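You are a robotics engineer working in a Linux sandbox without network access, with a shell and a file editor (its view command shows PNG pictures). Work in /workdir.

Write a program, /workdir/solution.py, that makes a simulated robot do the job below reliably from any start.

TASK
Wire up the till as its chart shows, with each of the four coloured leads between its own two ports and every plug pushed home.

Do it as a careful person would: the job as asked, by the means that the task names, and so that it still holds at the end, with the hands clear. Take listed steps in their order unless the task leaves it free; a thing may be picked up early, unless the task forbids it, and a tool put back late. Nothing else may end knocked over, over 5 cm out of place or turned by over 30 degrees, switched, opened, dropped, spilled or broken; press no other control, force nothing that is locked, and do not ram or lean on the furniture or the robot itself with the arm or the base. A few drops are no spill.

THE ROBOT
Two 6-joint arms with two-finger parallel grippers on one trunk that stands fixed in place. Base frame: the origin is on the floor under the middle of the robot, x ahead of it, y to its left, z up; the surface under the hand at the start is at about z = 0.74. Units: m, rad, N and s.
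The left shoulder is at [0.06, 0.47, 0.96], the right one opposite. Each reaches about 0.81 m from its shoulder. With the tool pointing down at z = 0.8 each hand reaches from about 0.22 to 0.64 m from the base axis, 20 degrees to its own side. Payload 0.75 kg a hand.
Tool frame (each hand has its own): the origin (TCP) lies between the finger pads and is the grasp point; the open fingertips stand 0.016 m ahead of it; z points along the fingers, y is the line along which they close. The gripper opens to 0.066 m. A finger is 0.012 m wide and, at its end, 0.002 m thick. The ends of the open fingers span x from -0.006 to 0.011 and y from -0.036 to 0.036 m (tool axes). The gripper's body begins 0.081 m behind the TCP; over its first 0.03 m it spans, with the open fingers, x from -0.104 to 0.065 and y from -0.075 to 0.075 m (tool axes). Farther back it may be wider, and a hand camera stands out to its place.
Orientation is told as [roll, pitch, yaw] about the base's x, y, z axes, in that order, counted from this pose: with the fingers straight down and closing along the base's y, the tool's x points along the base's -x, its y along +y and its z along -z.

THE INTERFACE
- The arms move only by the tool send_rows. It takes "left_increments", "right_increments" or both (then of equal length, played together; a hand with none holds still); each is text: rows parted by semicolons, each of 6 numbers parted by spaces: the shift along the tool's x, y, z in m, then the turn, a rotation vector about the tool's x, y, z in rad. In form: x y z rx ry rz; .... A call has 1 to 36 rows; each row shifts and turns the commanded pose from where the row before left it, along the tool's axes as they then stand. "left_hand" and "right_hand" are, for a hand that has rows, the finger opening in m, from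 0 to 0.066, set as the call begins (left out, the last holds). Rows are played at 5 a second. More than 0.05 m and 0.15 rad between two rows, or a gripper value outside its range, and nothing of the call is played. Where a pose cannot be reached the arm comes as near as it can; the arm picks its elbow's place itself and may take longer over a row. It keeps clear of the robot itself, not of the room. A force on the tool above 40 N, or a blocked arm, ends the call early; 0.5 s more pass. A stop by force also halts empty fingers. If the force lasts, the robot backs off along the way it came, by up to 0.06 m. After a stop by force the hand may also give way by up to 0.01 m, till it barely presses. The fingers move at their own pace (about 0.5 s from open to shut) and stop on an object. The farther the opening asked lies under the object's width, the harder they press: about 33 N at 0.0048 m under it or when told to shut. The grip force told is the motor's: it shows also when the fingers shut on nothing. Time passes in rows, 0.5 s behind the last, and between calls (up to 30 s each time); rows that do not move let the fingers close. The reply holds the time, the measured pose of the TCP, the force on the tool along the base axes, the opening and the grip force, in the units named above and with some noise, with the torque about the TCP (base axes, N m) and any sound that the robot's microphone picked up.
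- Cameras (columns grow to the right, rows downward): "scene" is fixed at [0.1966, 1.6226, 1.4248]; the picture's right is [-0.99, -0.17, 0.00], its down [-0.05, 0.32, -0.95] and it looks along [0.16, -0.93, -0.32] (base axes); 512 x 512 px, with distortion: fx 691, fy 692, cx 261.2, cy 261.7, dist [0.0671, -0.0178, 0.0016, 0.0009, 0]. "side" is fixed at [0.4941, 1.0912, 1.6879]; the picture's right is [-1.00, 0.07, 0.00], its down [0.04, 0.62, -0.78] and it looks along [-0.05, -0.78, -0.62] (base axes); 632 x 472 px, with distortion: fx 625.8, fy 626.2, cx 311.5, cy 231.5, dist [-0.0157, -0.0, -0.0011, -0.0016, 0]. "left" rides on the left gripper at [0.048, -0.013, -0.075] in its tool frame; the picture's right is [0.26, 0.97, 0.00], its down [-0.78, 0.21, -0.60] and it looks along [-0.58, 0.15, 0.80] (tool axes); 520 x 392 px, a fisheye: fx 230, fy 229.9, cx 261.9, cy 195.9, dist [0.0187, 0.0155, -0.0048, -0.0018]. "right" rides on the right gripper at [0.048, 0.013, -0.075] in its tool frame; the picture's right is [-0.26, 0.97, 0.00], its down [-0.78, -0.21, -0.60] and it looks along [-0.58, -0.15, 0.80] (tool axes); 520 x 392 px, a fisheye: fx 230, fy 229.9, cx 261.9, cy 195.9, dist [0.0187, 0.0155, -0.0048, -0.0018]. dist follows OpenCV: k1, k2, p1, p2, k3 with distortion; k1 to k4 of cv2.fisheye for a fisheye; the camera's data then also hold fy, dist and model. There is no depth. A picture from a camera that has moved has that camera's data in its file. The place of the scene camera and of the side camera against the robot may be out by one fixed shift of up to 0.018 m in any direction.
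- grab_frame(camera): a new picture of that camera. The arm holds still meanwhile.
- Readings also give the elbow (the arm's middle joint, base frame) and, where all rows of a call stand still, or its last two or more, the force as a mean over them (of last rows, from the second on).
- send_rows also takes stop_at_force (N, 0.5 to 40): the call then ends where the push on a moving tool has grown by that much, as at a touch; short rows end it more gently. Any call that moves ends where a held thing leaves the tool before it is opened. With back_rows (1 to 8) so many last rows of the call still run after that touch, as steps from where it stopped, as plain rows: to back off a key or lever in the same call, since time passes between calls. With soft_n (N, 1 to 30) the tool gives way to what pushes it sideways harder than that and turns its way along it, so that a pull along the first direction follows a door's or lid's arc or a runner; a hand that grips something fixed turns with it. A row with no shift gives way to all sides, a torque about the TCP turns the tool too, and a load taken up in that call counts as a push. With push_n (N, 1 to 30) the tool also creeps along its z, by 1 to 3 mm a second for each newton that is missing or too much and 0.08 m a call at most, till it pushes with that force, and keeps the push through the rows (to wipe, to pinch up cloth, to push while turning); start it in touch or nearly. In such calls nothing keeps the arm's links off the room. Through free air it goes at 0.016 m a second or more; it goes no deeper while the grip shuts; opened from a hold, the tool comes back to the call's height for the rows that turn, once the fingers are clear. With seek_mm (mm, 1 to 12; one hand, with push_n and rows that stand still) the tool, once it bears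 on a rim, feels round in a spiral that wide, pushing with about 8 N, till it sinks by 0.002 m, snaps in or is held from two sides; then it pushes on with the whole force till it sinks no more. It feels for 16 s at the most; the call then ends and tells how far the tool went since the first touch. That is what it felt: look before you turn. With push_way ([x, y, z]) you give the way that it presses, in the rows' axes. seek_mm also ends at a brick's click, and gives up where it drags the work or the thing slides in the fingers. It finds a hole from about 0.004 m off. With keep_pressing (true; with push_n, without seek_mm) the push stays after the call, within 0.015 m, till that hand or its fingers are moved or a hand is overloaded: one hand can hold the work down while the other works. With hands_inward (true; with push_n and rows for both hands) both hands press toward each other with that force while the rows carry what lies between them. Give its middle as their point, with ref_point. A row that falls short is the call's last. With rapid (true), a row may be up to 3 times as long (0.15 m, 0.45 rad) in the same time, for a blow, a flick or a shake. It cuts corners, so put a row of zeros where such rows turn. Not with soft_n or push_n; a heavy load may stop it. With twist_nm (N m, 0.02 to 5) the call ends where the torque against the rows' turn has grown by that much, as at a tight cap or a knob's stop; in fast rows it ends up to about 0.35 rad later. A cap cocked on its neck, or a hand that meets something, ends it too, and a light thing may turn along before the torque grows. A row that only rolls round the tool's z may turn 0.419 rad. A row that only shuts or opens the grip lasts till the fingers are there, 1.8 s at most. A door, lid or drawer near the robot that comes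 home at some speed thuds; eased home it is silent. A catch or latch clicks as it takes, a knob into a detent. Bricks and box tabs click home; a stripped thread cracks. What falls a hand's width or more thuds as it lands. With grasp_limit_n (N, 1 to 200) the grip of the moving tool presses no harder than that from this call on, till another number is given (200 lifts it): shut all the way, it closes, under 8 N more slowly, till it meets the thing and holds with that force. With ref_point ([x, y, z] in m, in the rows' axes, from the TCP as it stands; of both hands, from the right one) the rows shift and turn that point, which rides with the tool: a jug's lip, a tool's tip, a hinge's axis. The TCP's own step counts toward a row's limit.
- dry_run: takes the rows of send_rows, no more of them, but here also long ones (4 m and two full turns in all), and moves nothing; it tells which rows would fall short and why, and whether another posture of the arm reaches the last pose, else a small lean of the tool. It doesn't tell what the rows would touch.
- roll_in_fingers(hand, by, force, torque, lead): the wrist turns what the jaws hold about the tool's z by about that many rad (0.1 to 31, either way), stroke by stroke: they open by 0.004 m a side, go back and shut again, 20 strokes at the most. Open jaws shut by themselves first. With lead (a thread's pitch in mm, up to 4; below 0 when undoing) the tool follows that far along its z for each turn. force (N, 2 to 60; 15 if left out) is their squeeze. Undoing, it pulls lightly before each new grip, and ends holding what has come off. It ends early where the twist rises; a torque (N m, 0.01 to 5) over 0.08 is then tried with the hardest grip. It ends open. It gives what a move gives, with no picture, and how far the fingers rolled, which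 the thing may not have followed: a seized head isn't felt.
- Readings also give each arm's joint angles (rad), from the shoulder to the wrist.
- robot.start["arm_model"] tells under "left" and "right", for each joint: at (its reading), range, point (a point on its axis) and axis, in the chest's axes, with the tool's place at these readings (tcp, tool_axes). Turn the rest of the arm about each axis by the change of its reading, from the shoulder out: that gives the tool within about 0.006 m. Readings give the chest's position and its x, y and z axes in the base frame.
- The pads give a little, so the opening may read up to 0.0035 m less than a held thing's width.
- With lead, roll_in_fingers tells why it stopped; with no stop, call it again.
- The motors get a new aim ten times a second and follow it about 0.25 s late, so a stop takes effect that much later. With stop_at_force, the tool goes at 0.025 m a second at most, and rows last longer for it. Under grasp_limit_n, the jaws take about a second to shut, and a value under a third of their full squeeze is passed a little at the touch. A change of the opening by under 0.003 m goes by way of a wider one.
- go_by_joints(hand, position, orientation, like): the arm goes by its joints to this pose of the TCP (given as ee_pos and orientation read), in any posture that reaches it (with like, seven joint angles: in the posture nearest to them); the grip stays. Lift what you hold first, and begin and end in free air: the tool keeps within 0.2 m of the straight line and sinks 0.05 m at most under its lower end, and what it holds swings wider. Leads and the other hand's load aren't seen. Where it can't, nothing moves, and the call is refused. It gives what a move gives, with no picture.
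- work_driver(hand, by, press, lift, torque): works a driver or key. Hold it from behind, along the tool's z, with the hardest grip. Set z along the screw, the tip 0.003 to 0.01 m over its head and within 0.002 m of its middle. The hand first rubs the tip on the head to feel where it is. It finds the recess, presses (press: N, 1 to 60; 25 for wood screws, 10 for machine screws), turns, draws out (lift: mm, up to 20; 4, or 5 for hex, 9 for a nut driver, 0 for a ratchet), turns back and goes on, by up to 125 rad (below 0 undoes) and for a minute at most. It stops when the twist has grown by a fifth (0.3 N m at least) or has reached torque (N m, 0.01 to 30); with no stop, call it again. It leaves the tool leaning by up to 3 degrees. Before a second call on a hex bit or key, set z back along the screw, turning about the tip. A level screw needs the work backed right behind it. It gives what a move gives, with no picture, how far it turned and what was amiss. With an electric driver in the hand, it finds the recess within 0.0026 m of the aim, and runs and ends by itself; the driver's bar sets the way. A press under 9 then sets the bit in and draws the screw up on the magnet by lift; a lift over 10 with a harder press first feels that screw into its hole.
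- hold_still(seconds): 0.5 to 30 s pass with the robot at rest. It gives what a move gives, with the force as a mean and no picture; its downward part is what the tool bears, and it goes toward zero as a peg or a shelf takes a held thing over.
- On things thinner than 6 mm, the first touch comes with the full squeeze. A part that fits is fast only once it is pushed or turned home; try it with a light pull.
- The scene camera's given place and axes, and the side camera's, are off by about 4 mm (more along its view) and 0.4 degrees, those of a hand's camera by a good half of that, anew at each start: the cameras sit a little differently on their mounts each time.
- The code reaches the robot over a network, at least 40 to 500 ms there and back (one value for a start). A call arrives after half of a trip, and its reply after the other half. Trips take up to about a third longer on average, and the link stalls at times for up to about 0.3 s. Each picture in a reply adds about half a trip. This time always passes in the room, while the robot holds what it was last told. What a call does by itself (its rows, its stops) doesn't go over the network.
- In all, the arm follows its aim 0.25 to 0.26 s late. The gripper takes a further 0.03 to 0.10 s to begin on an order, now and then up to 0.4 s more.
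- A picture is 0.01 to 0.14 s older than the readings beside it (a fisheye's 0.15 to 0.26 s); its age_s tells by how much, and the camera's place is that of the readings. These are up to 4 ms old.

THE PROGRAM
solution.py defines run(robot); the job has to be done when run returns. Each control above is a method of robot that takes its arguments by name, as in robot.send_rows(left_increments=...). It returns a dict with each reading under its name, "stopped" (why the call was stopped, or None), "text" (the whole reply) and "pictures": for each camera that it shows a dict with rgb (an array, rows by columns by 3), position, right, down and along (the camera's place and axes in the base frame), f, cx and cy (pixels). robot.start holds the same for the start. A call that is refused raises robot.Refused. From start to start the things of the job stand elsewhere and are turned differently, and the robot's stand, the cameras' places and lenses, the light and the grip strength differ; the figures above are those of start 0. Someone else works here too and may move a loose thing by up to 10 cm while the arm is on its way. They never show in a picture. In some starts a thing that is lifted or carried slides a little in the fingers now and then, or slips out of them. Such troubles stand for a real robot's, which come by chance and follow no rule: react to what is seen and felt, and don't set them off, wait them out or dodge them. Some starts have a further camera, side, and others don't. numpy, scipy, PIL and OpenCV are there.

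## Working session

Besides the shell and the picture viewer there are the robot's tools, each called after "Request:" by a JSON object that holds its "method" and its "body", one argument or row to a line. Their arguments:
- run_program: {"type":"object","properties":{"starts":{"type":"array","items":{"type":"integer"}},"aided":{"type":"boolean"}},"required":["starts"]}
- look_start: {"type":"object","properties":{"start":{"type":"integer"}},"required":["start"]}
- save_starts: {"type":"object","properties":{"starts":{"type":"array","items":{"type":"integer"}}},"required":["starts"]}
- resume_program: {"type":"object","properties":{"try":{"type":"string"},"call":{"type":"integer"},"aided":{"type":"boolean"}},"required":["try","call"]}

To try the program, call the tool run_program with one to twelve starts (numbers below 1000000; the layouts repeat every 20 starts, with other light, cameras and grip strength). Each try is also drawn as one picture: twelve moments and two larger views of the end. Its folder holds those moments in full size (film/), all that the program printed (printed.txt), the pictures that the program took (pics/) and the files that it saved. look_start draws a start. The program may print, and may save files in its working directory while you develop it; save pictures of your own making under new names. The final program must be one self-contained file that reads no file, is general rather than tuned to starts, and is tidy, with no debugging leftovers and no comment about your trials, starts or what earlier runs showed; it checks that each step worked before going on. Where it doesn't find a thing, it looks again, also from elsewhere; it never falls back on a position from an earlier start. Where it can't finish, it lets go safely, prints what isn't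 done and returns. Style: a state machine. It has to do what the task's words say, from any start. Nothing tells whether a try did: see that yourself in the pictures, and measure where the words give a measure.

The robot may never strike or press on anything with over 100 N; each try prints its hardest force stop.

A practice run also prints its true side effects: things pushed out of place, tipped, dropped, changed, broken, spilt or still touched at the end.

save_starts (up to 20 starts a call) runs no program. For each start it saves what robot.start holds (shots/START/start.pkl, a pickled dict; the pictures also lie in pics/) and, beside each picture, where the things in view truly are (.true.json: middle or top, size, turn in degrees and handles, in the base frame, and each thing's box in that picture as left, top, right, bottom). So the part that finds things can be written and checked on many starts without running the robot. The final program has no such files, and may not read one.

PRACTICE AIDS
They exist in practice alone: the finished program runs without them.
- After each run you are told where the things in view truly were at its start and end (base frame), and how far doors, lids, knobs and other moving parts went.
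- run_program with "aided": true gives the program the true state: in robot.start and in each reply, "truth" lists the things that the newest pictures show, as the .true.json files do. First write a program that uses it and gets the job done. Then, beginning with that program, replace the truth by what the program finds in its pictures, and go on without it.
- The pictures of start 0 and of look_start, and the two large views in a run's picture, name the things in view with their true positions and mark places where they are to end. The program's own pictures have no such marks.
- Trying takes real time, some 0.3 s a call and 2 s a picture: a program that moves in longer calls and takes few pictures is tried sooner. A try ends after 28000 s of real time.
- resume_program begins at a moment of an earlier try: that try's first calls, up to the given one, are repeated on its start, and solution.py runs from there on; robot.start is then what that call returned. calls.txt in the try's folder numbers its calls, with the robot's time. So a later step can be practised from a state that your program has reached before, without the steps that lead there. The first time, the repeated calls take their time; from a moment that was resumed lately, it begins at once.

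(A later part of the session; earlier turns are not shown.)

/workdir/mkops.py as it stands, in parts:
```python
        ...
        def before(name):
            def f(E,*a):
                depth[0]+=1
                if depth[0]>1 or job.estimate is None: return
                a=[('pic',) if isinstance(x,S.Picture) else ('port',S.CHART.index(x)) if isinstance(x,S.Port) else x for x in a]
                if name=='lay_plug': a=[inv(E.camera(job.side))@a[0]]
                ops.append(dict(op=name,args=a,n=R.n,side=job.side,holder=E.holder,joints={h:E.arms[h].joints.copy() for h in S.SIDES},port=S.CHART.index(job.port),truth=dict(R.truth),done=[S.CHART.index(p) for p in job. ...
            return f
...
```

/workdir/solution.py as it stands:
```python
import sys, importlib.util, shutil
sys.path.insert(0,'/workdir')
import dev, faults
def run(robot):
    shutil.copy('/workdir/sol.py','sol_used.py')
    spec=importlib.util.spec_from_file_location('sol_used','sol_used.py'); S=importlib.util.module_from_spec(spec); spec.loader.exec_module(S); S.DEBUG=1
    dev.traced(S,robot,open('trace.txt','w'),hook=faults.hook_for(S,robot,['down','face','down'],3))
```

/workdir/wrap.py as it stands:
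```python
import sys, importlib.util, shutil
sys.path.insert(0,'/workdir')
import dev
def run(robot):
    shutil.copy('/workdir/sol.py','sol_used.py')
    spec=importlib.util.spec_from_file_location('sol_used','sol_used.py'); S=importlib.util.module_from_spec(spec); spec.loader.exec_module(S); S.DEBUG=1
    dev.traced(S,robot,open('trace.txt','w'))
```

Request:
{"method": "run_program", "body": {
  "starts": [26,54],
  "aided": true
}}

```text
start 26: the program ran to its end; ended at 484 s after 259 calls; force stops 3, the hardest at 40 N; side effects: none; picture: runs/017_start26/film.png
truly, at the start (base frame, m): red lead middle [0.268, 0.28, 0.752]; red plug middle [0.357, 0.342, 0.756], turned -90.0 degrees; red plug middle [0.357, 0.218, 0.756], turned -90.0 degrees; grey lead middle [0.268, 0.1, 0.752]; grey plug middle [0.356, 0.162, 0.756], turned -90.0 degrees; grey plug middle [0.356, 0.038, 0.756], turned -90.0 degrees; blue lead middle [0.258, -0.13, 0.752]; blue plug middle [0.356, -0.02, 0.756], turned -90.0 degrees; blue plug middle [0.356, -0.24, 0.756], turned -90.0 degrees; yellow lead middle [0.258, -0.405, 0.752]; yellow plug middle [0.358, -0.295, 0.756], turned -90.0 degrees; yellow plug middle [0.358, -0.515, 0.756], turned -90.0 degrees; receipt printer middle [0.487, 0.14, 0.819], turned -90.0 degrees; backup battery middle [0.487, 0.29, 0.819], turned -90.0 degrees; customer display middle [0.487, -0.32, 0.842], turned -90.0 degrees; till computer middle [0.487, -0.1, 0.798], turned -90.0 degrees
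truly, at the end (base frame, m): red lead middle [0.328, 0.231, 0.78]; red plug middle [0.418, 0.29, 0.791], turned -90.0 degrees; red plug middle [0.415, 0.172, 0.792], turned -88.0 degrees; grey lead middle [0.329, 0.041, 0.776]; grey plug middle [0.417, 0.1, 0.791], turned -88.0 degrees; grey plug middle [0.418, -0.015, 0.791], turned -90.0 degrees; blue lead middle [0.322, -0.21, 0.766]; blue plug middle [0.418, -0.1, 0.791], turned -90.0 degrees; blue plug middle [0.418, -0.32, 0.791], turned -90.0 degrees; yellow lead middle [0.33, -0.319, 0.773]; yellow plug middle [0.42, -0.185, 0.791], turned -90.0 degrees; yellow plug middle [0.42, -0.455, 0.791], turned -91.0 degrees; barcode scanner middle [0.489, -0.455, 0.831], turned -90.0 degrees; backup battery middle [0.488, 0.29, 0.819], turned -90.0 degrees; customer display middle [0.489, -0.32, 0.842], turned -90.0 degrees; receipt printer middle [0.486, 0.138, 0.819], turned -88.0 degrees
enter: stopped in row 15 (left hand): the force on the tool passed its limit at 40 N (the readings are from after the stop); the commanded pose is now the measured one
carry: stopped in row 12 (left hand): the force on the tool passed its limit at 40 N (the readings are from after the stop); the commanded pose is now the measured one
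carry: stopped in row 5 (left hand): the force on the tool passed its limit at 40 N (the readings are from after the stop); the commanded pose is now the measured one
8 of 8 plugs are home.

start 54: the program ran to its end; ended at 457 s after 256 calls; force stops 3, the hardest at 40 N; side effects: none; picture: runs/017_start54/film.png
truly, at the start (base frame, m): red lead middle [0.368, 0.33, 0.752]; red plug middle [0.457, 0.392, 0.756], turned -90.0 degrees; red plug middle [0.457, 0.268, 0.756], turned -90.0 degrees; grey lead middle [0.368, 0.15, 0.752]; grey plug middle [0.456, 0.212, 0.756], turned -90.0 degrees; grey plug middle [0.456, 0.088, 0.756], turned -90.0 degrees; blue lead middle [0.358, -0.08, 0.752]; blue plug middle [0.456, 0.03, 0.756], turned -90.0 degrees; blue plug middle [0.456, -0.19, 0.756], turned -90.0 degrees; yellow lead middle [0.358, -0.355, 0.752]; yellow plug middle [0.458, -0.245, 0.756], turned -90.0 degrees; yellow plug middle [0.458, -0.465, 0.756], turned -90.0 degrees; till kit board middle [0.484, -0.035, 0.759], turned -90.0 degrees; receipt printer middle [0.587, 0.19, 0.819], turned -90.0 degrees; till computer middle [0.587, -0.05, 0.798], turned -90.0 degrees; customer display middle [0.587, -0.27, 0.842], turned -90.0 degrees
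truly, at the end (base frame, m): red lead middle [0.429, 0.284, 0.779]; red plug middle [0.518, 0.34, 0.791], turned -90.0 degrees; red plug middle [0.518, 0.226, 0.792], turned -90.0 degrees; grey lead middle [0.43, 0.095, 0.776]; grey plug middle [0.518, 0.154, 0.791], turned -90.0 degrees; grey plug middle [0.518, 0.035, 0.791], turned -90.0 degrees; blue lead middle [0.422, -0.16, 0.766]; blue plug middle [0.518, -0.05, 0.791], turned -90.0 degrees; blue plug middle [0.518, -0.27, 0.791], turned -90.0 degrees; yellow lead middle [0.43, -0.27, 0.774]; yellow plug middle [0.52, -0.135, 0.791], turned -90.0 degrees; yellow plug middle [0.52, -0.405, 0.791], turned -91.0 degrees; barcode scanner middle [0.588, -0.405, 0.831], turned -90.0 degrees; backup battery middle [0.588, 0.34, 0.819], turned -90.0 degrees; customer display middle [0.588, -0.27, 0.842], turned -90.0 degrees; receipt printer middle [0.588, 0.19, 0.819], turned -90.0 degrees
carry: stopped in row 15 (right hand): the force on the tool passed its limit at 40 N (the readings are from after the stop); the commanded pose is now the measured one
carry: stopped in row 10 (right hand): the force on the tool passed its limit at 40 N (the readings are from after the stop); the commanded pose is now the measured one
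enter: stopped in row 10 (left hand): the force on the tool passed its limit at 40 N (the readings are from after the stop); the commanded pose is now the measured one
8 of 8 plugs are home.
```

```bash
cd /workdir; cp final.py solution.py; awk 'length>100' solution.py; grep -c "" solution.py; grep -n -E "^import|^from" solution.py; md5sum solution.py
```

```text
1248
14:from collections import namedtuple
15:from copy import copy
16:from functools import lru_cache, partial
18:import cv2
19:import numpy as np
20:from numpy.linalg import inv, norm
21:from scipy.spatial.transform import Rotation
e2d658835bdfea9f238279d37a914038  solution.py
```

Request:
{"method": "run_program", "body": {
  "starts": [1200,3341,522,7063,884,19305,246,90127,4568,609,77710,1331]
}}

```text
start 1200: the program ran to its end; ended at 315 s after 223 calls; force stops 0; side effects: none; picture: runs/018_start1200/film.png
truly, at the start (base frame, m): red lead middle [0.368, 0.33, 0.752]; red plug middle [0.457, 0.392, 0.756], turned -90.0 degrees; red plug middle [0.457, 0.268, 0.756], turned -90.0 degrees; grey lead middle [0.368, 0.15, 0.752]; grey plug middle [0.456, 0.212, 0.756], turned -90.0 degrees; grey plug middle [0.456, 0.088, 0.756], turned -90.0 degrees; blue lead middle [0.358, -0.08, 0.752]; blue plug middle [0.456, 0.03, 0.756], turned -90.0 degrees; blue plug middle [0.456, -0.19, 0.756], turned -90.0 degrees; yellow lead middle [0.358, -0.355, 0.752]; yellow plug middle [0.458, -0.245, 0.756], turned -90.0 degrees; yellow plug middle [0.458, -0.465, 0.756], turned -90.0 degrees; receipt printer middle [0.587, 0.19, 0.819], turned -90.0 degrees; till kit board middle [0.484, -0.035, 0.759], turned -90.0 degrees; till computer middle [0.587, -0.05, 0.798],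 turned -90.0 degrees; customer display middle [0.587, -0.27, 0.842], turned -90.0 degrees
truly, at the end (base frame, m): red lead middle [0.43, 0.283, 0.778]; red plug middle [0.518, 0.34, 0.791], turned -90.0 degrees; red plug middle [0.518, 0.226, 0.792], turned -90.0 degrees; grey lead middle [0.43, 0.095, 0.776]; grey plug middle [0.518, 0.154, 0.791], turned -90.0 degrees; grey plug middle [0.518, 0.035, 0.791], turned -90.0 degrees; blue lead middle [0.422, -0.16, 0.766]; blue plug middle [0.518, -0.05, 0.791], turned -90.0 degrees; blue plug middle [0.518, -0.27, 0.791], turned -90.0 degrees; yellow lead middle [0.429, -0.27, 0.773]; yellow plug middle [0.52, -0.135, 0.791], turned -89.0 degrees; yellow plug middle [0.52, -0.405, 0.791], turned -90.0 degrees; barcode scanner middle [0.588, -0.405, 0.831], turned -90.0 degrees; backup battery middle [0.588, 0.34, 0.819], turned -90.0 degrees; customer display middle [0.588, -0.27, 0.842], turned -90.0 degrees; receipt printer middle [0.588, 0.19, 0.819], turned -90.0 degrees
8 of 8 plugs are home.

start 3341: the program ran to its end; ended at 292 s after 209 calls; force stops 0; side effects: none; picture: runs/018_start3341/film.png
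truly, at the start (base frame, m): red lead middle [0.318, 0.33, 0.752]; red plug middle [0.407, 0.392, 0.756], turned -90.0 degrees; red plug middle [0.407, 0.268, 0.756], turned -90.0 degrees; grey lead middle [0.318, 0.15, 0.752]; grey plug middle [0.406, 0.212, 0.756], turned -90.0 degrees; grey plug middle [0.406, 0.088, 0.756], turned -90.0 degrees; blue lead middle [0.308, -0.08, 0.752]; blue plug middle [0.406, 0.03, 0.756], turned -90.0 degrees; blue plug middle [0.406, -0.19, 0.756], turned -90.0 degrees; yellow lead middle [0.308, -0.355, 0.752]; yellow plug middle [0.408, -0.245, 0.756], turned -90.0 degrees; yellow plug middle [0.408, -0.465, 0.756], turned -90.0 degrees; till kit board middle [0.434, -0.035, 0.759], turned -90.0 degrees; till computer middle [0.537, -0.05, 0.798], turned -90.0 degrees; customer display middle [0.537, -0.27, 0.842], turned -90.0 degrees; receipt printer middle [0.537, 0.19, 0.819], turned -90.0 degrees
truly, at the end (base frame, m): red lead middle [0.379, 0.283, 0.777]; red plug middle [0.467, 0.34, 0.791], turned -90.0 degrees; red plug middle [0.468, 0.226, 0.791], turned -90.0 degrees; grey lead middle [0.38, 0.095, 0.775]; grey plug middle [0.468, 0.154, 0.791], turned -90.0 degrees; grey plug middle [0.468, 0.035, 0.791], turned -90.0 degrees; blue lead middle [0.372, -0.16, 0.766]; blue plug middle [0.468, -0.05, 0.791], turned -90.0 degrees; blue plug middle [0.468, -0.27, 0.791], turned -90.0 degrees; yellow lead middle [0.379, -0.27, 0.774]; yellow plug middle [0.469, -0.135, 0.791], turned -90.0 degrees; yellow plug middle [0.47, -0.405, 0.791], turned -91.0 degrees; backup battery middle [0.538, 0.34, 0.819], turned -90.0 degrees; barcode scanner middle [0.538, -0.405, 0.831], turned -90.0 degrees; customer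 display middle [0.538, -0.27, 0.842], turned -90.0 degrees; receipt printer middle [0.538, 0.19, 0.819], turned -90.0 degrees
8 of 8 plugs are home.

start 522: the program ran to its end; ended at 302 s after 212 calls; force stops 0; side effects: none; picture: runs/018_start522/film.png
truly, at the start (base frame, m): red lead middle [0.268, 0.28, 0.752]; red plug middle [0.357, 0.342, 0.756], turned -90.0 degrees; red plug middle [0.357, 0.218, 0.756], turned -90.0 degrees; grey lead middle [0.268, 0.1, 0.752]; grey plug middle [0.356, 0.162, 0.756], turned -90.0 degrees; grey plug middle [0.356, 0.038, 0.756], turned -90.0 degrees; blue lead middle [0.258, -0.13, 0.752]; blue plug middle [0.356, -0.02, 0.756], turned -90.0 degrees; blue plug middle [0.356, -0.24, 0.756], turned -90.0 degrees; yellow lead middle [0.258, -0.405, 0.752]; yellow plug middle [0.358, -0.295, 0.756], turned -90.0 degrees; yellow plug middle [0.358, -0.515, 0.756], turned -90.0 degrees; receipt printer middle [0.487, 0.14, 0.819], turned -90.0 degrees; customer display middle [0.487, -0.32, 0.842], turned -90.0 degrees; till computer middle [0.487, -0.1, 0.798], turned -90.0 degrees; backup battery middle [0.487, 0.29, 0.819], turned -90.0 degrees
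truly, at the end (base frame, m): red lead middle [0.329, 0.233, 0.777]; red plug middle [0.417, 0.29, 0.791], turned -90.0 degrees; red plug middle [0.418, 0.176, 0.791], turned -90.0 degrees; grey lead middle [0.33, 0.045, 0.775]; grey plug middle [0.418, 0.104, 0.791], turned -90.0 degrees; grey plug middle [0.418, -0.015, 0.791], turned -90.0 degrees; blue lead middle [0.322, -0.21, 0.766]; blue plug middle [0.418, -0.1, 0.791], turned -90.0 degrees; blue plug middle [0.418, -0.32, 0.791], turned -90.0 degrees; yellow lead middle [0.329, -0.32, 0.774]; yellow plug middle [0.419, -0.185, 0.791], turned -90.0 degrees; yellow plug middle [0.42, -0.455, 0.791], turned -90.0 degrees; barcode scanner middle [0.488, -0.455, 0.831], turned -90.0 degrees; customer display middle [0.488, -0.32, 0.842], turned -90.0 degrees; backup battery middle [0.488, 0.29, 0.819], turned -90.0 degrees; receipt printer middle [0.488, 0.14, 0.819], turned -90.0 degrees
8 of 8 plugs are home.

start 7063: the program ran to its end; ended at 391 s after 219 calls; force stops 0; side effects: none; picture: runs/018_start7063/film.png
truly, at the start (base frame, m): red lead middle [0.268, 0.33, 0.752]; red plug middle [0.357, 0.392, 0.756], turned -90.0 degrees; red plug middle [0.357, 0.268, 0.756], turned -90.0 degrees; grey lead middle [0.268, 0.15, 0.752]; grey plug middle [0.356, 0.212, 0.756], turned -90.0 degrees; grey plug middle [0.356, 0.088, 0.756], turned -90.0 degrees; blue lead middle [0.258, -0.08, 0.752]; blue plug middle [0.356, 0.03, 0.756], turned -90.0 degrees; blue plug middle [0.356, -0.19, 0.756], turned -90.0 degrees; yellow lead middle [0.258, -0.355, 0.752]; yellow plug middle [0.358, -0.245, 0.756], turned -90.0 degrees; yellow plug middle [0.358, -0.465, 0.756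], turned -90.0 degrees; receipt printer middle [0.487, 0.19, 0.819], turned -90.0 degrees; till computer middle [0.487, -0.05, 0.798], turned -90.0 degrees; customer display middle [0.487, -0.27, 0.842], turned -90.0 degrees; till kit board middle [0.384, -0.035, 0.759], turned -90.0 degrees
truly, at the end (base frame, m): red lead middle [0.33, 0.283, 0.776]; red plug middle [0.418, 0.34, 0.791], turned -90.0 degrees; red plug middle [0.418, 0.226, 0.791], turned -90.0 degrees; grey lead middle [0.33, 0.095, 0.776]; grey plug middle [0.418, 0.154, 0.791], turned -90.0 degrees; grey plug middle [0.418, 0.035, 0.791], turned -90.0 degrees; blue lead middle [0.322, -0.16, 0.766]; blue plug middle [0.418, -0.05, 0.791], turned -90.0 degrees; blue plug middle [0.418, -0.27, 0.791], turned -90.0 degrees; yellow lead middle [0.33, -0.27, 0.774]; yellow plug middle [0.42, -0.135, 0.791], turned -90.0 degrees; yellow plug middle [0.42, -0.405, 0.791], turned -90.0 degrees; barcode scanner middle [0.489, -0.405, 0.831], turned -90.0 degrees; backup battery middle [0.488, 0.34, 0.819], turned -90.0 degrees; customer display middle [0.489, -0.27, 0.842], turned -90.0 degrees; receipt printer middle [0.489, 0.19, 0.819], turned -90.0 degrees
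8 of 8 plugs are home.

start 884: the program ran to its end; ended at 397 s after 253 calls; force stops 0; side effects: none; picture: runs/018_start884/film.png
truly, at the start (base frame, m): red lead middle [0.367, 0.213, 0.752]; red plug middle [0.456, 0.275, 0.756], turned -90.0 degrees; red plug middle [0.456, 0.151, 0.756], turned -90.0 degrees; grey lead middle [0.368, 0.033, 0.752]; grey plug middle [0.456, 0.095, 0.756], turned -90.0 degrees; grey plug middle [0.457, -0.029, 0.756], turned -90.0 degrees; blue lead middle [0.359, -0.198, 0.752]; blue plug middle [0.457, -0.087, 0.756], turned -90.0 degrees; blue plug middle [0.458, -0.307, 0.756], turned -90.0 degrees; yellow lead middle [0.36, -0.473, 0.752]; yellow plug middle [0.46, -0.362, 0.756], turned -90.0 degrees; yellow plug middle [0.461, -0.582, 0.756], turned -90.0 degrees; receipt printer middle [0.587, 0.073, 0.819], turned -90.0 degrees; backup battery middle [0.586, 0.223, 0.819], turned -90.0 degrees; till kit board middle [0.485, -0.152, 0.759], turned -90.0 degrees; till computer middle [0.588, -0.167, 0.798], turned -90.0 degrees
truly, at the end (base frame, m): red lead middle [0.429, 0.167, 0.777]; red plug middle [0.517, 0.223, 0.791], turned -90.0 degrees; red plug middle [0.518, 0.11, 0.791], turned -90.0 degrees; grey lead middle [0.431, -0.022, 0.774]; grey plug middle [0.518, 0.038, 0.791], turned -90.0 degrees; grey plug middle [0.519, -0.081, 0.79], turned -90.0 degrees; blue lead middle [0.424, -0.277, 0.766]; blue plug middle [0.519, -0.167, 0.791], turned -90.0 degrees; blue plug middle [0.52, -0.386, 0.791], turned -90.0 degrees; yellow lead middle [0.432, -0.387, 0.773]; yellow plug middle [0.521, -0.252, 0.791], turned -89.0 degrees; yellow plug middle [0.522, -0.522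, 0.791], turned -90.0 degrees; customer display middle [0.59, -0.386, 0.842], turned -90.0 degrees; barcode scanner middle [0.591, -0.522, 0.831], turned -90.0 degrees; backup battery middle [0.588, 0.223, 0.819], turned -90.0 degrees; till kit board middle [0.486, -0.152, 0.759], turned -90.0 degrees
let_go: the plug is not home
let_go: the plug is not home
8 of 8 plugs are home.

start 19305: the program ran to its end; ended at 312 s after 208 calls; force stops 0; side effects: none; picture: runs/018_start19305/film.png
truly, at the start (base frame, m): red lead middle [0.318, 0.33, 0.752]; red plug middle [0.407, 0.392, 0.756], turned -90.0 degrees; red plug middle [0.407, 0.268, 0.756], turned -90.0 degrees; grey lead middle [0.318, 0.15, 0.752]; grey plug middle [0.406, 0.212, 0.756], turned -90.0 degrees; grey plug middle [0.406, 0.088, 0.756], turned -90.0 degrees; blue lead middle [0.308, -0.08, 0.752]; blue plug middle [0.406, 0.03, 0.756], turned -90.0 degrees; blue plug middle [0.406, -0.19, 0.756], turned -90.0 degrees; yellow lead middle [0.308, -0.355, 0.752]; yellow plug middle [0.408, -0.245, 0.756], turned -90.0 degrees; yellow plug middle [0.408, -0.465, 0.756], turned -90.0 degrees; receipt printer middle [0.537, 0.19, 0.819], turned -90.0 degrees; till kit board middle [0.434, -0.035, 0.759], turned -90.0 degrees; backup battery middle [0.537, 0.34, 0.819], turned -90.0 degrees; till computer middle [0.537, -0.05, 0.798], turned -90.0 degrees
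truly, at the end (base frame, m): red lead middle [0.379, 0.283, 0.777]; red plug middle [0.467, 0.34, 0.791], turned -90.0 degrees; red plug middle [0.468, 0.226, 0.791], turned -90.0 degrees; grey lead middle [0.38, 0.095, 0.773]; grey plug middle [0.468, 0.154, 0.791], turned -90.0 degrees; grey plug middle [0.467, 0.035, 0.79], turned -90.0 degrees; blue lead middle [0.372, -0.159, 0.766]; blue plug middle [0.467, -0.05, 0.791], turned -90.0 degrees; blue plug middle [0.468, -0.27, 0.791], turned -90.0 degrees; yellow lead middle [0.379, -0.27, 0.774]; yellow plug middle [0.469, -0.135, 0.791], turned -90.0 degrees; yellow plug middle [0.47, -0.405, 0.791], turned -90.0 degrees; barcode scanner middle [0.538, -0.405, 0.831], turned -90.0 degrees; backup battery middle [0.538, 0.34, 0.819], turned -90.0 degrees; customer display middle [0.538, -0.27, 0.842], turned -90.0 degrees; receipt printer middle [0.538, 0.19, 0.819], turned -90.0 degrees
8 of 8 plugs are home.

start 246: the program ran to its end; ended at 297 s after 214 calls; force stops 0; side effects: none; picture: runs/018_start246/film.png
truly, at the start (base frame, m): red lead middle [0.268, 0.28, 0.752]; red plug middle [0.357, 0.342, 0.756], turned -90.0 degrees; red plug middle [0.357, 0.218, 0.756], turned -90.0 degrees; grey lead middle [0.268, 0.1, 0.752]; grey plug middle [0.356, 0.162, 0.756], turned -90.0 degrees; grey plug middle [0.356, 0.038, 0.756], turned -90.0 degrees; blue lead middle [0.258, -0.13, 0.752]; blue plug middle [0.356, -0.02, 0.756], turned -90.0 degrees; blue plug middle [0.356, -0.24, 0.756], turned -90.0 degrees; yellow lead middle [0.258, -0.405, 0.752]; yellow plug middle [0.358, -0.295, 0.756], turned -90.0 degrees; yellow plug middle [0.358, -0.515, 0.756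], turned -90.0 degrees; receipt printer middle [0.487, 0.14, 0.819], turned -90.0 degrees; till computer middle [0.487, -0.1, 0.798], turned -90.0 degrees; till kit board middle [0.384, -0.085, 0.759], turned -90.0 degrees; backup battery middle [0.487, 0.29, 0.819], turned -90.0 degrees
truly, at the end (base frame, m): red lead middle [0.329, 0.235, 0.778]; red plug middle [0.417, 0.29, 0.792], turned -91.0 degrees; red plug middle [0.418, 0.176, 0.791], turned -90.0 degrees; grey lead middle [0.33, 0.045, 0.776]; grey plug middle [0.418, 0.104, 0.791], turned -90.0 degrees; grey plug middle [0.417, -0.015, 0.791], turned -90.0 degrees; blue lead middle [0.322, -0.21, 0.765]; blue plug middle [0.417, -0.1, 0.79], turned -90.0 degrees; blue plug middle [0.418, -0.32, 0.791], turned -90.0 degrees; yellow lead middle [0.33, -0.32, 0.774]; yellow plug middle [0.42, -0.185, 0.791], turned -90.0 degrees; yellow plug middle [0.42, -0.455, 0.791], turned -91.0 degrees; barcode scanner middle [0.488, -0.455, 0.831], turned -90.0 degrees; backup battery middle [0.488, 0.29, 0.819], turned -90.0 degrees; customer display middle [0.488, -0.32, 0.842], turned -90.0 degrees; receipt printer middle [0.488, 0.14, 0.819], turned -90.0 degrees
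8 of 8 plugs are home.

start 90127: the program ran to its end; ended at 348 s after 216 calls; force stops 0; side effects: none; picture: runs/018_start90127/film.png
truly, at the start (base frame, m): red lead middle [0.268, 0.33, 0.752]; red plug middle [0.357, 0.392, 0.756], turned -90.0 degrees; red plug middle [0.357, 0.268, 0.756], turned -90.0 degrees; grey lead middle [0.268, 0.15, 0.752]; grey plug middle [0.356, 0.212, 0.756], turned -90.0 degrees; grey plug middle [0.356, 0.088, 0.756], turned -90.0 degrees; blue lead middle [0.258, -0.08, 0.752]; blue plug middle [0.356, 0.03, 0.756], turned -90.0 degrees; blue plug middle [0.356, -0.19, 0.756], turned -90.0 degrees; yellow lead middle [0.258, -0.355, 0.752]; yellow plug middle [0.358, -0.245, 0.756], turned -90.0 degrees; yellow plug middle [0.358, -0.465, 0.756], turned -90.0 degrees; customer display middle [0.487, -0.27, 0.842], turned -90.0 degrees; till computer middle [0.487, -0.05, 0.798], turned -90.0 degrees; barcode scanner middle [0.487, -0.405, 0.831], turned -90.0 degrees; till kit board middle [0.384, -0.035, 0.759], turned -90.0 degrees
truly, at the end (base frame, m): red lead middle [0.33, 0.284, 0.776]; red plug middle [0.418, 0.34, 0.791], turned -90.0 degrees; red plug middle [0.418, 0.226, 0.791], turned -90.0 degrees; grey lead middle [0.33, 0.094, 0.776]; grey plug middle [0.418, 0.154, 0.791], turned -90.0 degrees; grey plug middle [0.418, 0.035, 0.791], turned -90.0 degrees; blue lead middle [0.322, -0.16, 0.766]; blue plug middle [0.418, -0.05, 0.791], turned -90.0 degrees; blue plug middle [0.418, -0.27, 0.791], turned -90.0 degrees; yellow lead middle [0.329, -0.269, 0.774]; yellow plug middle [0.42, -0.135, 0.791], turned -90.0 degrees; yellow plug middle [0.42, -0.404, 0.791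], turned -90.0 degrees; barcode scanner middle [0.488, -0.405, 0.831], turned -90.0 degrees; backup battery middle [0.488, 0.34, 0.819], turned -90.0 degrees; customer display middle [0.488, -0.27, 0.842], turned -90.0 degrees; receipt printer middle [0.488, 0.19, 0.819], turned -90.0 degrees
8 of 8 plugs are home.

start 4568: the program ran to its end; ended at 354 s after 214 calls; force stops 0; side effects: none; picture: runs/018_start4568/film.png
truly, at the start (base frame, m): red lead middle [0.318, 0.33, 0.752]; red plug middle [0.407, 0.392, 0.756], turned -90.0 degrees; red plug middle [0.407, 0.268, 0.756], turned -90.0 degrees; grey lead middle [0.318, 0.15, 0.752]; grey plug middle [0.406, 0.212, 0.756], turned -90.0 degrees; grey plug middle [0.406, 0.088, 0.756], turned -90.0 degrees; blue lead middle [0.308, -0.08, 0.752]; blue plug middle [0.406, 0.03, 0.756], turned -90.0 degrees; blue plug middle [0.406, -0.19, 0.756], turned -90.0 degrees; yellow lead middle [0.308, -0.355, 0.752]; yellow plug middle [0.408, -0.245, 0.756], turned -90.0 degrees; yellow plug middle [0.408, -0.465, 0.756], turned -90.0 degrees; receipt printer middle [0.537, 0.19, 0.819], turned -90.0 degrees; till kit board middle [0.434, -0.035, 0.759], turned -90.0 degrees; till computer middle [0.537, -0.05, 0.798], turned -90.0 degrees; backup battery middle [0.537, 0.34, 0.819], turned -90.0 degrees
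truly, at the end (base frame, m): red lead middle [0.38, 0.283, 0.776]; red plug middle [0.468, 0.34, 0.791], turned -90.0 degrees; red plug middle [0.468, 0.226, 0.791], turned -89.0 degrees; grey lead middle [0.38, 0.095, 0.775]; grey plug middle [0.468, 0.154, 0.791], turned -90.0 degrees; grey plug middle [0.468, 0.035, 0.791], turned -90.0 degrees; blue lead middle [0.372, -0.16, 0.766]; blue plug middle [0.468, -0.05, 0.791], turned -90.0 degrees; blue plug middle [0.468, -0.27, 0.791], turned -90.0 degrees; yellow lead middle [0.38, -0.27, 0.774]; yellow plug middle [0.47, -0.135, 0.791], turned -90.0 degrees; yellow plug middle [0.47, -0.405, 0.791], turned -90.0 degrees; barcode scanner middle [0.539, -0.405, 0.831], turned -90.0 degrees; backup battery middle [0.538, 0.34, 0.819], turned -90.0 degrees; customer display middle [0.539, -0.27, 0.842], turned -90.0 degrees; receipt printer middle [0.538, 0.19, 0.819], turned -90.0 degrees
8 of 8 plugs are home.

start 609: the program ran to its end; ended at 363 s after 219 calls; force stops 0; side effects: none; picture: runs/018_start609/film.png
truly, at the start (base frame, m): red lead middle [0.317, 0.281, 0.752]; red plug middle [0.407, 0.342, 0.756], turned -90.0 degrees; red plug middle [0.407, 0.218, 0.756], turned -90.0 degrees; grey lead middle [0.318, 0.1, 0.752]; grey plug middle [0.406, 0.162, 0.756], turned -90.0 degrees; grey plug middle [0.406, 0.038, 0.756], turned -90.0 degrees; blue lead middle [0.308, -0.13, 0.752]; blue plug middle [0.406, -0.02, 0.756], turned -90.0 degrees; blue plug middle [0.407, -0.24, 0.756], turned -90.0 degrees; yellow lead middle [0.308, -0.405, 0.752]; yellow plug middle [0.409, -0.295, 0.756], turned -90.0 degrees; yellow plug middle [0.409, -0.515, 0.756],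 turned -90.0 degrees; receipt printer middle [0.537, 0.14, 0.819], turned -90.0 degrees; customer display middle [0.537, -0.32, 0.842], turned -90.0 degrees; till computer middle [0.537, -0.1, 0.798], turned -90.0 degrees; till kit board middle [0.434, -0.085, 0.759], turned -90.0 degrees
truly, at the end (base frame, m): red lead middle [0.38, 0.233, 0.778]; red plug middle [0.468, 0.289, 0.791], turned -90.0 degrees; red plug middle [0.468, 0.176, 0.792], turned -90.0 degrees; grey lead middle [0.38, 0.045, 0.777]; grey plug middle [0.468, 0.104, 0.791], turned -90.0 degrees; grey plug middle [0.468, -0.015, 0.792], turned -90.0 degrees; blue lead middle [0.372, -0.21, 0.766]; blue plug middle [0.468, -0.1, 0.791], turned -90.0 degrees; blue plug middle [0.468, -0.32, 0.791], turned -90.0 degrees; yellow lead middle [0.38, -0.319, 0.773]; yellow plug middle [0.47, -0.185, 0.791], turned -90.0 degrees; yellow plug middle [0.47, -0.454, 0.791], turned -91.0 degrees; barcode scanner middle [0.539, -0.455, 0.831], turned -90.0 degrees; backup battery middle [0.538, 0.29, 0.819], turned -90.0 degrees; customer display middle [0.539, -0.32, 0.842], turned -90.0 degrees; receipt printer middle [0.539, 0.14, 0.819], turned -90.0 degrees
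8 of 8 plugs are home.

start 77710: the program ran to its end; ended at 354 s after 209 calls; force stops 0; side effects: none; picture: runs/018_start77710/film.png
truly, at the start (base frame, m): red lead middle [0.368, 0.28, 0.752]; red plug middle [0.457, 0.342, 0.756], turned -90.0 degrees; red plug middle [0.457, 0.218, 0.756], turned -90.0 degrees; grey lead middle [0.368, 0.1, 0.752]; grey plug middle [0.456, 0.162, 0.756], turned -90.0 degrees; grey plug middle [0.456, 0.038, 0.756], turned -90.0 degrees; blue lead middle [0.358, -0.13, 0.752]; blue plug middle [0.456, -0.02, 0.756], turned -90.0 degrees; blue plug middle [0.456, -0.24, 0.756], turned -90.0 degrees; yellow lead middle [0.358, -0.405, 0.752]; yellow plug middle [0.458, -0.295, 0.756], turned -90.0 degrees; yellow plug middle [0.458, -0.515, 0.756], turned -90.0 degrees; receipt printer middle [0.587, 0.14, 0.819], turned -90.0 degrees; backup battery middle [0.587, 0.29, 0.819], turned -90.0 degrees; till kit board middle [0.484, -0.085, 0.759], turned -90.0 degrees; till computer middle [0.587, -0.1, 0.798], turned -90.0 degrees
truly, at the end (base frame, m): red lead middle [0.429, 0.234, 0.779]; red plug middle [0.518, 0.29, 0.791], turned -90.0 degrees; red plug middle [0.518, 0.176, 0.791], turned -90.0 degrees; grey lead middle [0.43, 0.045, 0.776]; grey plug middle [0.518, 0.104, 0.791], turned -90.0 degrees; grey plug middle [0.518, -0.015, 0.791], turned -90.0 degrees; blue lead middle [0.422, -0.21, 0.766]; blue plug middle [0.518, -0.1, 0.791], turned -90.0 degrees; blue plug middle [0.518, -0.32, 0.791], turned -90.0 degrees; yellow lead middle [0.43, -0.32, 0.774]; yellow plug middle [0.52, -0.185, 0.791], turned -90.0 degrees; yellow plug middle [0.52, -0.455, 0.791], turned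 -90.0 degrees; barcode scanner middle [0.589, -0.455, 0.831], turned -90.0 degrees; backup battery middle [0.588, 0.29, 0.819], turned -90.0 degrees; customer display middle [0.589, -0.32, 0.842], turned -90.0 degrees; receipt printer middle [0.589, 0.14, 0.819], turned -90.0 degrees
8 of 8 plugs are home.

start 1331: the program ran to its end; ended at 314 s after 211 calls; force stops 0; side effects: none; picture: runs/018_start1331/film.png
truly, at the start (base frame, m): red lead middle [0.368, 0.33, 0.752]; red plug middle [0.457, 0.392, 0.756], turned -90.0 degrees; red plug middle [0.457, 0.268, 0.756], turned -90.0 degrees; grey lead middle [0.368, 0.15, 0.752]; grey plug middle [0.456, 0.212, 0.756], turned -90.0 degrees; grey plug middle [0.456, 0.088, 0.756], turned -90.0 degrees; blue lead middle [0.358, -0.08, 0.752]; blue plug middle [0.456, 0.03, 0.756], turned -90.0 degrees; blue plug middle [0.456, -0.19, 0.756], turned -90.0 degrees; yellow lead middle [0.358, -0.355, 0.752]; yellow plug middle [0.458, -0.245, 0.756], turned -90.0 degrees; yellow plug middle [0.458, -0.465, 0.756], turned -90.0 degrees; till kit board middle [0.484, -0.035, 0.759], turned -90.0 degrees; till computer middle [0.587, -0.05, 0.798], turned -90.0 degrees; customer display middle [0.587, -0.27, 0.842], turned -90.0 degrees; receipt printer middle [0.587, 0.19, 0.819], turned -90.0 degrees
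truly, at the end (base frame, m): red lead middle [0.429, 0.283, 0.779]; red plug middle [0.517, 0.34, 0.792], turned -90.0 degrees; red plug middle [0.518, 0.226, 0.792], turned -90.0 degrees; grey lead middle [0.43, 0.095, 0.776]; grey plug middle [0.518, 0.154, 0.791], turned -90.0 degrees; grey plug middle [0.518, 0.035, 0.791], turned -90.0 degrees; blue lead middle [0.421, -0.16, 0.766]; blue plug middle [0.516, -0.05, 0.791], turned -90.0 degrees; blue plug middle [0.518, -0.27, 0.791], turned -90.0 degrees; yellow lead middle [0.429, -0.271, 0.774]; yellow plug middle [0.519, -0.136, 0.791], turned -88.0 degrees; yellow plug middle [0.52, -0.405, 0.791], turned -90.0 degrees; backup battery middle [0.588, 0.34, 0.819], turned -90.0 degrees; barcode scanner middle [0.588, -0.405, 0.831], turned -90.0 degrees; customer display middle [0.588, -0.27, 0.842], turned -90.0 degrees; receipt printer middle [0.588, 0.19, 0.819], turned -90.0 degrees
8 of 8 plugs are home.
```

```bash
cd /workdir; cp solution.py solution_v13.py; cp -r src src_v13; cp wrap.py solution.py
```

```text
(no output)
```

Request:
{"method": "run_program", "body": {
  "starts": [884,1331],
  "aided": true
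}}

```text
start 884: the program ran to its end; ended at 341 s after 212 calls; force stops 0; side effects: none; picture: runs/019_start884/film.png
truly, at the start (base frame, m): red lead middle [0.367, 0.213, 0.752]; red plug middle [0.456, 0.275, 0.756], turned -90.0 degrees; red plug middle [0.456, 0.151, 0.756], turned -90.0 degrees; grey lead middle [0.368, 0.033, 0.752]; grey plug middle [0.456, 0.095, 0.756], turned -90.0 degrees; grey plug middle [0.457, -0.029, 0.756], turned -90.0 degrees; blue lead middle [0.359, -0.198, 0.752]; blue plug middle [0.457, -0.087, 0.756], turned -90.0 degrees; blue plug middle [0.458, -0.307, 0.756], turned -90.0 degrees; yellow lead middle [0.36, -0.473, 0.752]; yellow plug middle [0.46, -0.362, 0.756], turned -90.0 degrees; yellow plug middle [0.461, -0.582, 0.756], turned -90.0 degrees; receipt printer middle [0.587, 0.073, 0.819], turned -90.0 degrees; backup battery middle [0.586, 0.223, 0.819], turned -90.0 degrees; till kit board middle [0.485, -0.152, 0.759], turned -90.0 degrees; till computer middle [0.588, -0.167, 0.798], turned -90.0 degrees
truly, at the end (base frame, m): red lead middle [0.429, 0.167, 0.779]; red plug middle [0.517, 0.223, 0.792], turned -90.0 degrees; red plug middle [0.518, 0.109, 0.791], turned -90.0 degrees; grey lead middle [0.43, -0.022, 0.775]; grey plug middle [0.518, 0.037, 0.791], turned -90.0 degrees; grey plug middle [0.518, -0.082, 0.79], turned -90.0 degrees; blue lead middle [0.423, -0.277, 0.766]; blue plug middle [0.519, -0.167, 0.791], turned -90.0 degrees; blue plug middle [0.52, -0.387, 0.791], turned -90.0 degrees; yellow lead middle [0.431, -0.387, 0.774]; yellow plug middle [0.521, -0.252, 0.791], turned -90.0 degrees; yellow plug middle [0.522, -0.522, 0.791],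 turned -90.0 degrees; customer display middle [0.59, -0.387, 0.842], turned -90.0 degrees; barcode scanner middle [0.591, -0.522, 0.831], turned -90.0 degrees; backup battery middle [0.587, 0.223, 0.819], turned -90.0 degrees; till kit board middle [0.486, -0.152, 0.759], turned -90.0 degrees
8 of 8 plugs are home.

start 1331: the program ran to its end; ended at 329 s after 222 calls; force stops 0; side effects: none; picture: runs/019_start1331/film.png
truly, at the start (base frame, m): red lead middle [0.368, 0.33, 0.752]; red plug middle [0.457, 0.392, 0.756], turned -90.0 degrees; red plug middle [0.457, 0.268, 0.756], turned -90.0 degrees; grey lead middle [0.368, 0.15, 0.752]; grey plug middle [0.456, 0.212, 0.756], turned -90.0 degrees; grey plug middle [0.456, 0.088, 0.756], turned -90.0 degrees; blue lead middle [0.358, -0.08, 0.752]; blue plug middle [0.456, 0.03, 0.756], turned -90.0 degrees; blue plug middle [0.456, -0.19, 0.756], turned -90.0 degrees; yellow lead middle [0.358, -0.355, 0.752]; yellow plug middle [0.458, -0.245, 0.756], turned -90.0 degrees; yellow plug middle [0.458, -0.465, 0.756], turned -90.0 degrees; till kit board middle [0.484, -0.035, 0.759], turned -90.0 degrees; till computer middle [0.587, -0.05, 0.798], turned -90.0 degrees; customer display middle [0.587, -0.27, 0.842], turned -90.0 degrees; receipt printer middle [0.587, 0.19, 0.819], turned -90.0 degrees
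truly, at the end (base frame, m): red lead middle [0.429, 0.283, 0.779]; red plug middle [0.518, 0.34, 0.792], turned -90.0 degrees; red plug middle [0.518, 0.226, 0.791], turned -90.0 degrees; grey lead middle [0.43, 0.095, 0.777]; grey plug middle [0.518, 0.154, 0.791], turned -90.0 degrees; grey plug middle [0.518, 0.035, 0.791], turned -90.0 degrees; blue lead middle [0.422, -0.159, 0.766]; blue plug middle [0.517, -0.05, 0.79], turned -90.0 degrees; blue plug middle [0.518, -0.27, 0.791], turned -90.0 degrees; yellow lead middle [0.429, -0.27, 0.773]; yellow plug middle [0.52, -0.135, 0.791], turned -90.0 degrees; yellow plug middle [0.52, -0.405, 0.791], turned -90.0 degrees; backup battery middle [0.588, 0.34, 0.819], turned -90.0 degrees; barcode scanner middle [0.588, -0.405, 0.831], turned -90.0 degrees; customer display middle [0.588, -0.27, 0.842], turned -90.0 degrees; receipt printer middle [0.588, 0.19, 0.819], turned -90.0 degrees
8 of 8 plugs are home.
```

```bash
cd /workdir; cp solution_v13.py solution.py; ls runs/018_start884 runs/018_start884/pics | head -14 | tr '\n' ' '; echo; sed -n '18,22p' runs/018_start884/calls.txt | cut -c1-200; python - <<'E'
import re
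for r in ('018_start884','018_start1331'):
    o=''
    for l in open('runs/%s/calls.txt'%r):
        n=re.match(r'\s*(\d+)',l).group(1) if re.match(r'\s*\d',l) else None
        if n is None: continue
        m=re.search(r'_hand\W+([\d.]+)',l)
        c='p' if 'grab_frame' in l else {'0.0':' [%s'%n+'C','0.04':'n','0.066':'W'}.get(m.group(1),'?') if m else '.'
        o+=c
    print(r,o)
E
```

```text
runs/018_start884: calls.txt film film.png pics printed.txt solution.py  runs/018_start884/pics: 000_left.json 000_left.png 000_right.json 000_right.png 000_scene.json 
18 33.3 s send_rows
19 35.3 s send_rows
20 36.5 s send_rows
21 37.7 s send_rows
22 38.9 s send_rows
018_start884 ...p.p.p..p.p.p...........p.p.p.p..p.p.p...........p.p.p.p..p.p.p....p.........p.p.p.p..p.p.p.........p..p.p.p..p.p.p.........p..p.p.p.p..p.p.p.........p...p.p.p........p...p.p.p........p..p.p.p..p.p.p........p.p.p.p..p.p.p...........p.p.p.p..p.p.p.p.p.
018_start1331 ...p.p.p..p.p.p............p.p.p.p..p.p.p........p.p.p.p.p..p.p.p....p........p.p.p.p..p.p.p........p..p.p.p..p.p.p........p.p.p.p..p.p.p..........p.p.p.p..p.p.p........p.p.p.p..p.p.p.........p.p.p.p.p..p.p.p.p.
```

```bash
cd /workdir; grep grab runs/018_start884/calls.txt | awk '$1>130 && $1<200 {printf "%s ",$1}'; echo; ls runs/018_start884/pics | grep png | awk -F_ '{printf "%s%s ",$1,substr($2,1,1)}'; echo;  grep grab runs/018_start1331/calls.txt | awk '{printf "%s ",$1}'; grep -n -c snap runs/018_start884/calls.txt
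```

```text
132 134 136 139 141 143 153 157 159 161 170 174 176 178 187 190 192 194 197 199 
000l 000r 000s 000s 005r 008r 010r 014r 016r 019r 034r 036r 039r 041r 045r 047r 050r 064r 067r 069r 072r 075r 078r 080r 086r 098r 100r 103r 105r 108r 111r 113r 125r 129l 131l 133l 137l 139l 141l 153l 156r 159r 161r 163r 167r 169r 171r 182r 187r 189r 191r 201r 205r 208r 210r 219r 223l 225l 227l 231l 233l 235l 245l 247l 249l 251l 254l 257l 259l 272l 274l 276l 278l 282r 284r 286r 288r 290r 
4 6 8 11 13 15 28 30 32 34 37 39 41 50 52 54 56 58 61 63 65 70 79 81 83 85 88 90 92 101 104 106 108 111 113 115 124 126 128 130 133 135 137 148 150 152 154 157 159 161 170 172 174 176 179 181 183 193 195 197 199 201 204 206 208 210 0
```

```bash
cd /workdir; python - <<'E'
import cv2,numpy as np
ims=[cv2.imread('runs/018_start884/pics/%d_right.png'%n)[::-1,::-1] for n in (171,182,191,201,219)]
ims.append(cv2.imread('runs/018_start1331/pics/'+sorted(f for f in __import__('os').listdir('runs/018_start1331/pics') if f.endswith('right.png'))[-4])[::-1,::-1])
c=[cv2.resize(i[110:330,120:380],None,fx=1.6,fy=1.6,interpolation=cv2.INTER_CUBIC) for i in ims]
cv2.imwrite('v/a.png',np.vstack([np.hstack(c[:3]),np.hstack(c[3:])]))
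E
```

```text
(no output)
```

View /workdir/v/a.png

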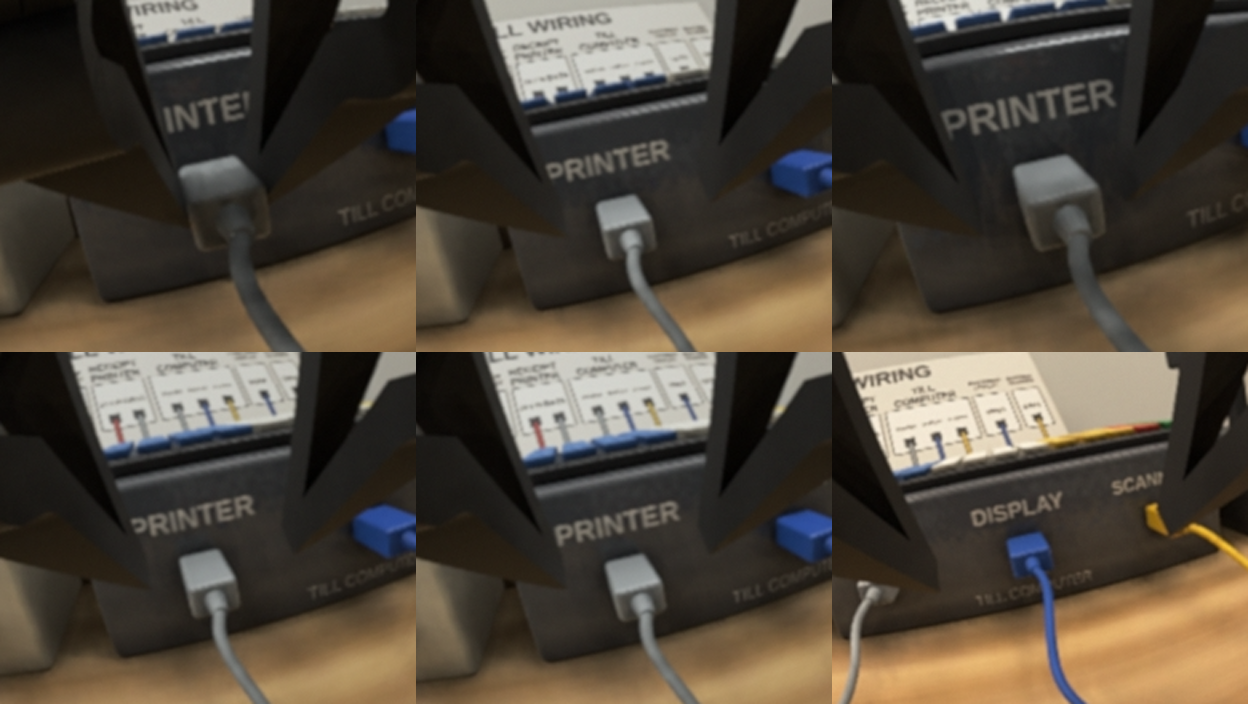

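```bash
cd /workdir; cat > t26.py <<'E'
import re,glob,sys,numpy as np
TIP=dict(red=10,grey=9,blue=9,yellow=13)
first=[];before=[];end={};nos=0
for f in sorted(sum([glob.glob('runs/%s/trace.txt'%a) for a in sys.argv[1:]],[])):
    for l in open(f):
        if '==' in l: state=l.split()[3]
        if '== inspect_port' in l: col=l.split()[5]; key=(f,col,' '.join(l.split()[6:])); sn=False; prev=None
        m=re.search(r'tip \[(.*?)\] \[.*?\] TRUE \[(.*?)\] \[(.*?)\]',l)
        if not m: continue
        g=TIP[col]-float(m.group(2).split()[0])
        if 'press' in l:
            if 'snap' in l and not sn: sn=True; first.append(g); before.append(prev)
            prev=g
        if 'see_in_port' in l and g<5 and g>-3 and abs(float(m.group(2).split()[2]))<3: end[key]=g
h=lambda v:dict(zip(*[x.tolist() for x in np.unique(np.round(np.array([x for x in v if x is not None])*2)/2,return_counts=True)]))
print('gap when the snap is first reported',h(first)); print('gap one press before',h(before))
for c in TIP: print('end',c,h([v for k,v in end.items() if k[1]==c]))
E
python t26.py '012_*' '013_*' '015_*' '019_*'
cat > solution.py <<'E'
def run(robot):
    r=robot.grab_frame(camera='right')
    for t in r['truth']:
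        if t['name'] in('till computer','grey plug','blue plug'): print(t['name'],t['centre'],t['yaw'],t.get('tilt'))
E
```

```text
gap when the snap is first reported {-0.5: 39, 0.0: 23, 0.5: 96, 1.0: 31, 1.5: 41, 2.0: 8}
gap one press before {1.5: 15, 2.0: 14, 2.5: 60, 3.0: 15, 3.5: 35, 4.0: 15, 4.5: 58, 5.0: 15, 5.5: 8, 6.0: 3}
end red {-0.5: 1, 0.0: 49, 1.0: 10}
end grey {-1.0: 1, -0.5: 35, 0.0: 1, 0.5: 23}
end blue {-0.5: 36, 0.5: 24}
end yellow {-0.5: 37, 0.0: 1, 0.5: 22}
```

Request:
{"method": "resume_program", "body": {
  "try": "018_start884",
  "call": 152,
  "aided": true
}}

```text
start 884: the program ran to its end; ended at 235 s after 1 calls; force stops 0; side effects: none; picture: runs/020_start884/film.png
truly, at the start (base frame, m): red lead middle [0.367, 0.213, 0.752]; red plug middle [0.456, 0.275, 0.756], turned -90.0 degrees; red plug middle [0.456, 0.151, 0.756], turned -90.0 degrees; grey lead middle [0.368, 0.033, 0.752]; grey plug middle [0.456, 0.095, 0.756], turned -90.0 degrees; grey plug middle [0.457, -0.029, 0.756], turned -90.0 degrees; blue lead middle [0.359, -0.198, 0.752]; blue plug middle [0.457, -0.087, 0.756], turned -90.0 degrees; blue plug middle [0.458, -0.307, 0.756], turned -90.0 degrees; yellow lead middle [0.36, -0.473, 0.752]; yellow plug middle [0.46, -0.362, 0.756], turned -90.0 degrees; yellow plug middle [0.461, -0.582, 0.756], turned -90.0 degrees; receipt printer middle [0.587, 0.073, 0.819], turned -90.0 degrees; backup battery middle [0.586, 0.223, 0.819], turned -90.0 degrees; till kit board middle [0.485, -0.152, 0.759], turned -90.0 degrees; till computer middle [0.588, -0.167, 0.798], turned -90.0 degrees
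truly, at the end (base frame, m): red lead middle [0.367, 0.213, 0.752]; red plug middle [0.456, 0.275, 0.756], turned -90.0 degrees; red plug middle [0.456, 0.151, 0.756], turned -90.0 degrees; grey lead middle [0.431, -0.022, 0.772]; grey plug middle [0.517, 0.037, 0.791], turned -90.0 degrees; grey plug middle [0.518, -0.082, 0.789], turned -90.0 degrees; blue lead middle [0.423, -0.277, 0.766]; blue plug middle [0.518, -0.167, 0.791], turned -90.0 degrees; blue plug middle [0.519, -0.387, 0.791], turned -89.0 degrees; yellow lead middle [0.431, -0.388, 0.774]; yellow plug middle [0.521, -0.252, 0.791], turned -90.0 degrees; yellow plug middle [0.522, -0.522, 0.791], turned -90.0 degrees; till kit board middle [0.485, -0.152, 0.759], turned -90.0 degrees; till computer middle [0.589, -0.167, 0.798], turned -90.0 degrees; receipt printer middle [0.588, 0.073, 0.819], turned -90.0 degrees; customer display middle [0.59, -0.387, 0.842], turned -90.0 degrees
grey plug [0.517, 0.037, 0.791] -90.0 90
grey plug [0.518, -0.082, 0.789] -90.0 95
blue plug [0.518, -0.167, 0.791] -90.0 91
blue plug [0.519, -0.387, 0.791] -89.0 90
till computer [0.589, -0.167, 0.798] -90.0 0
```

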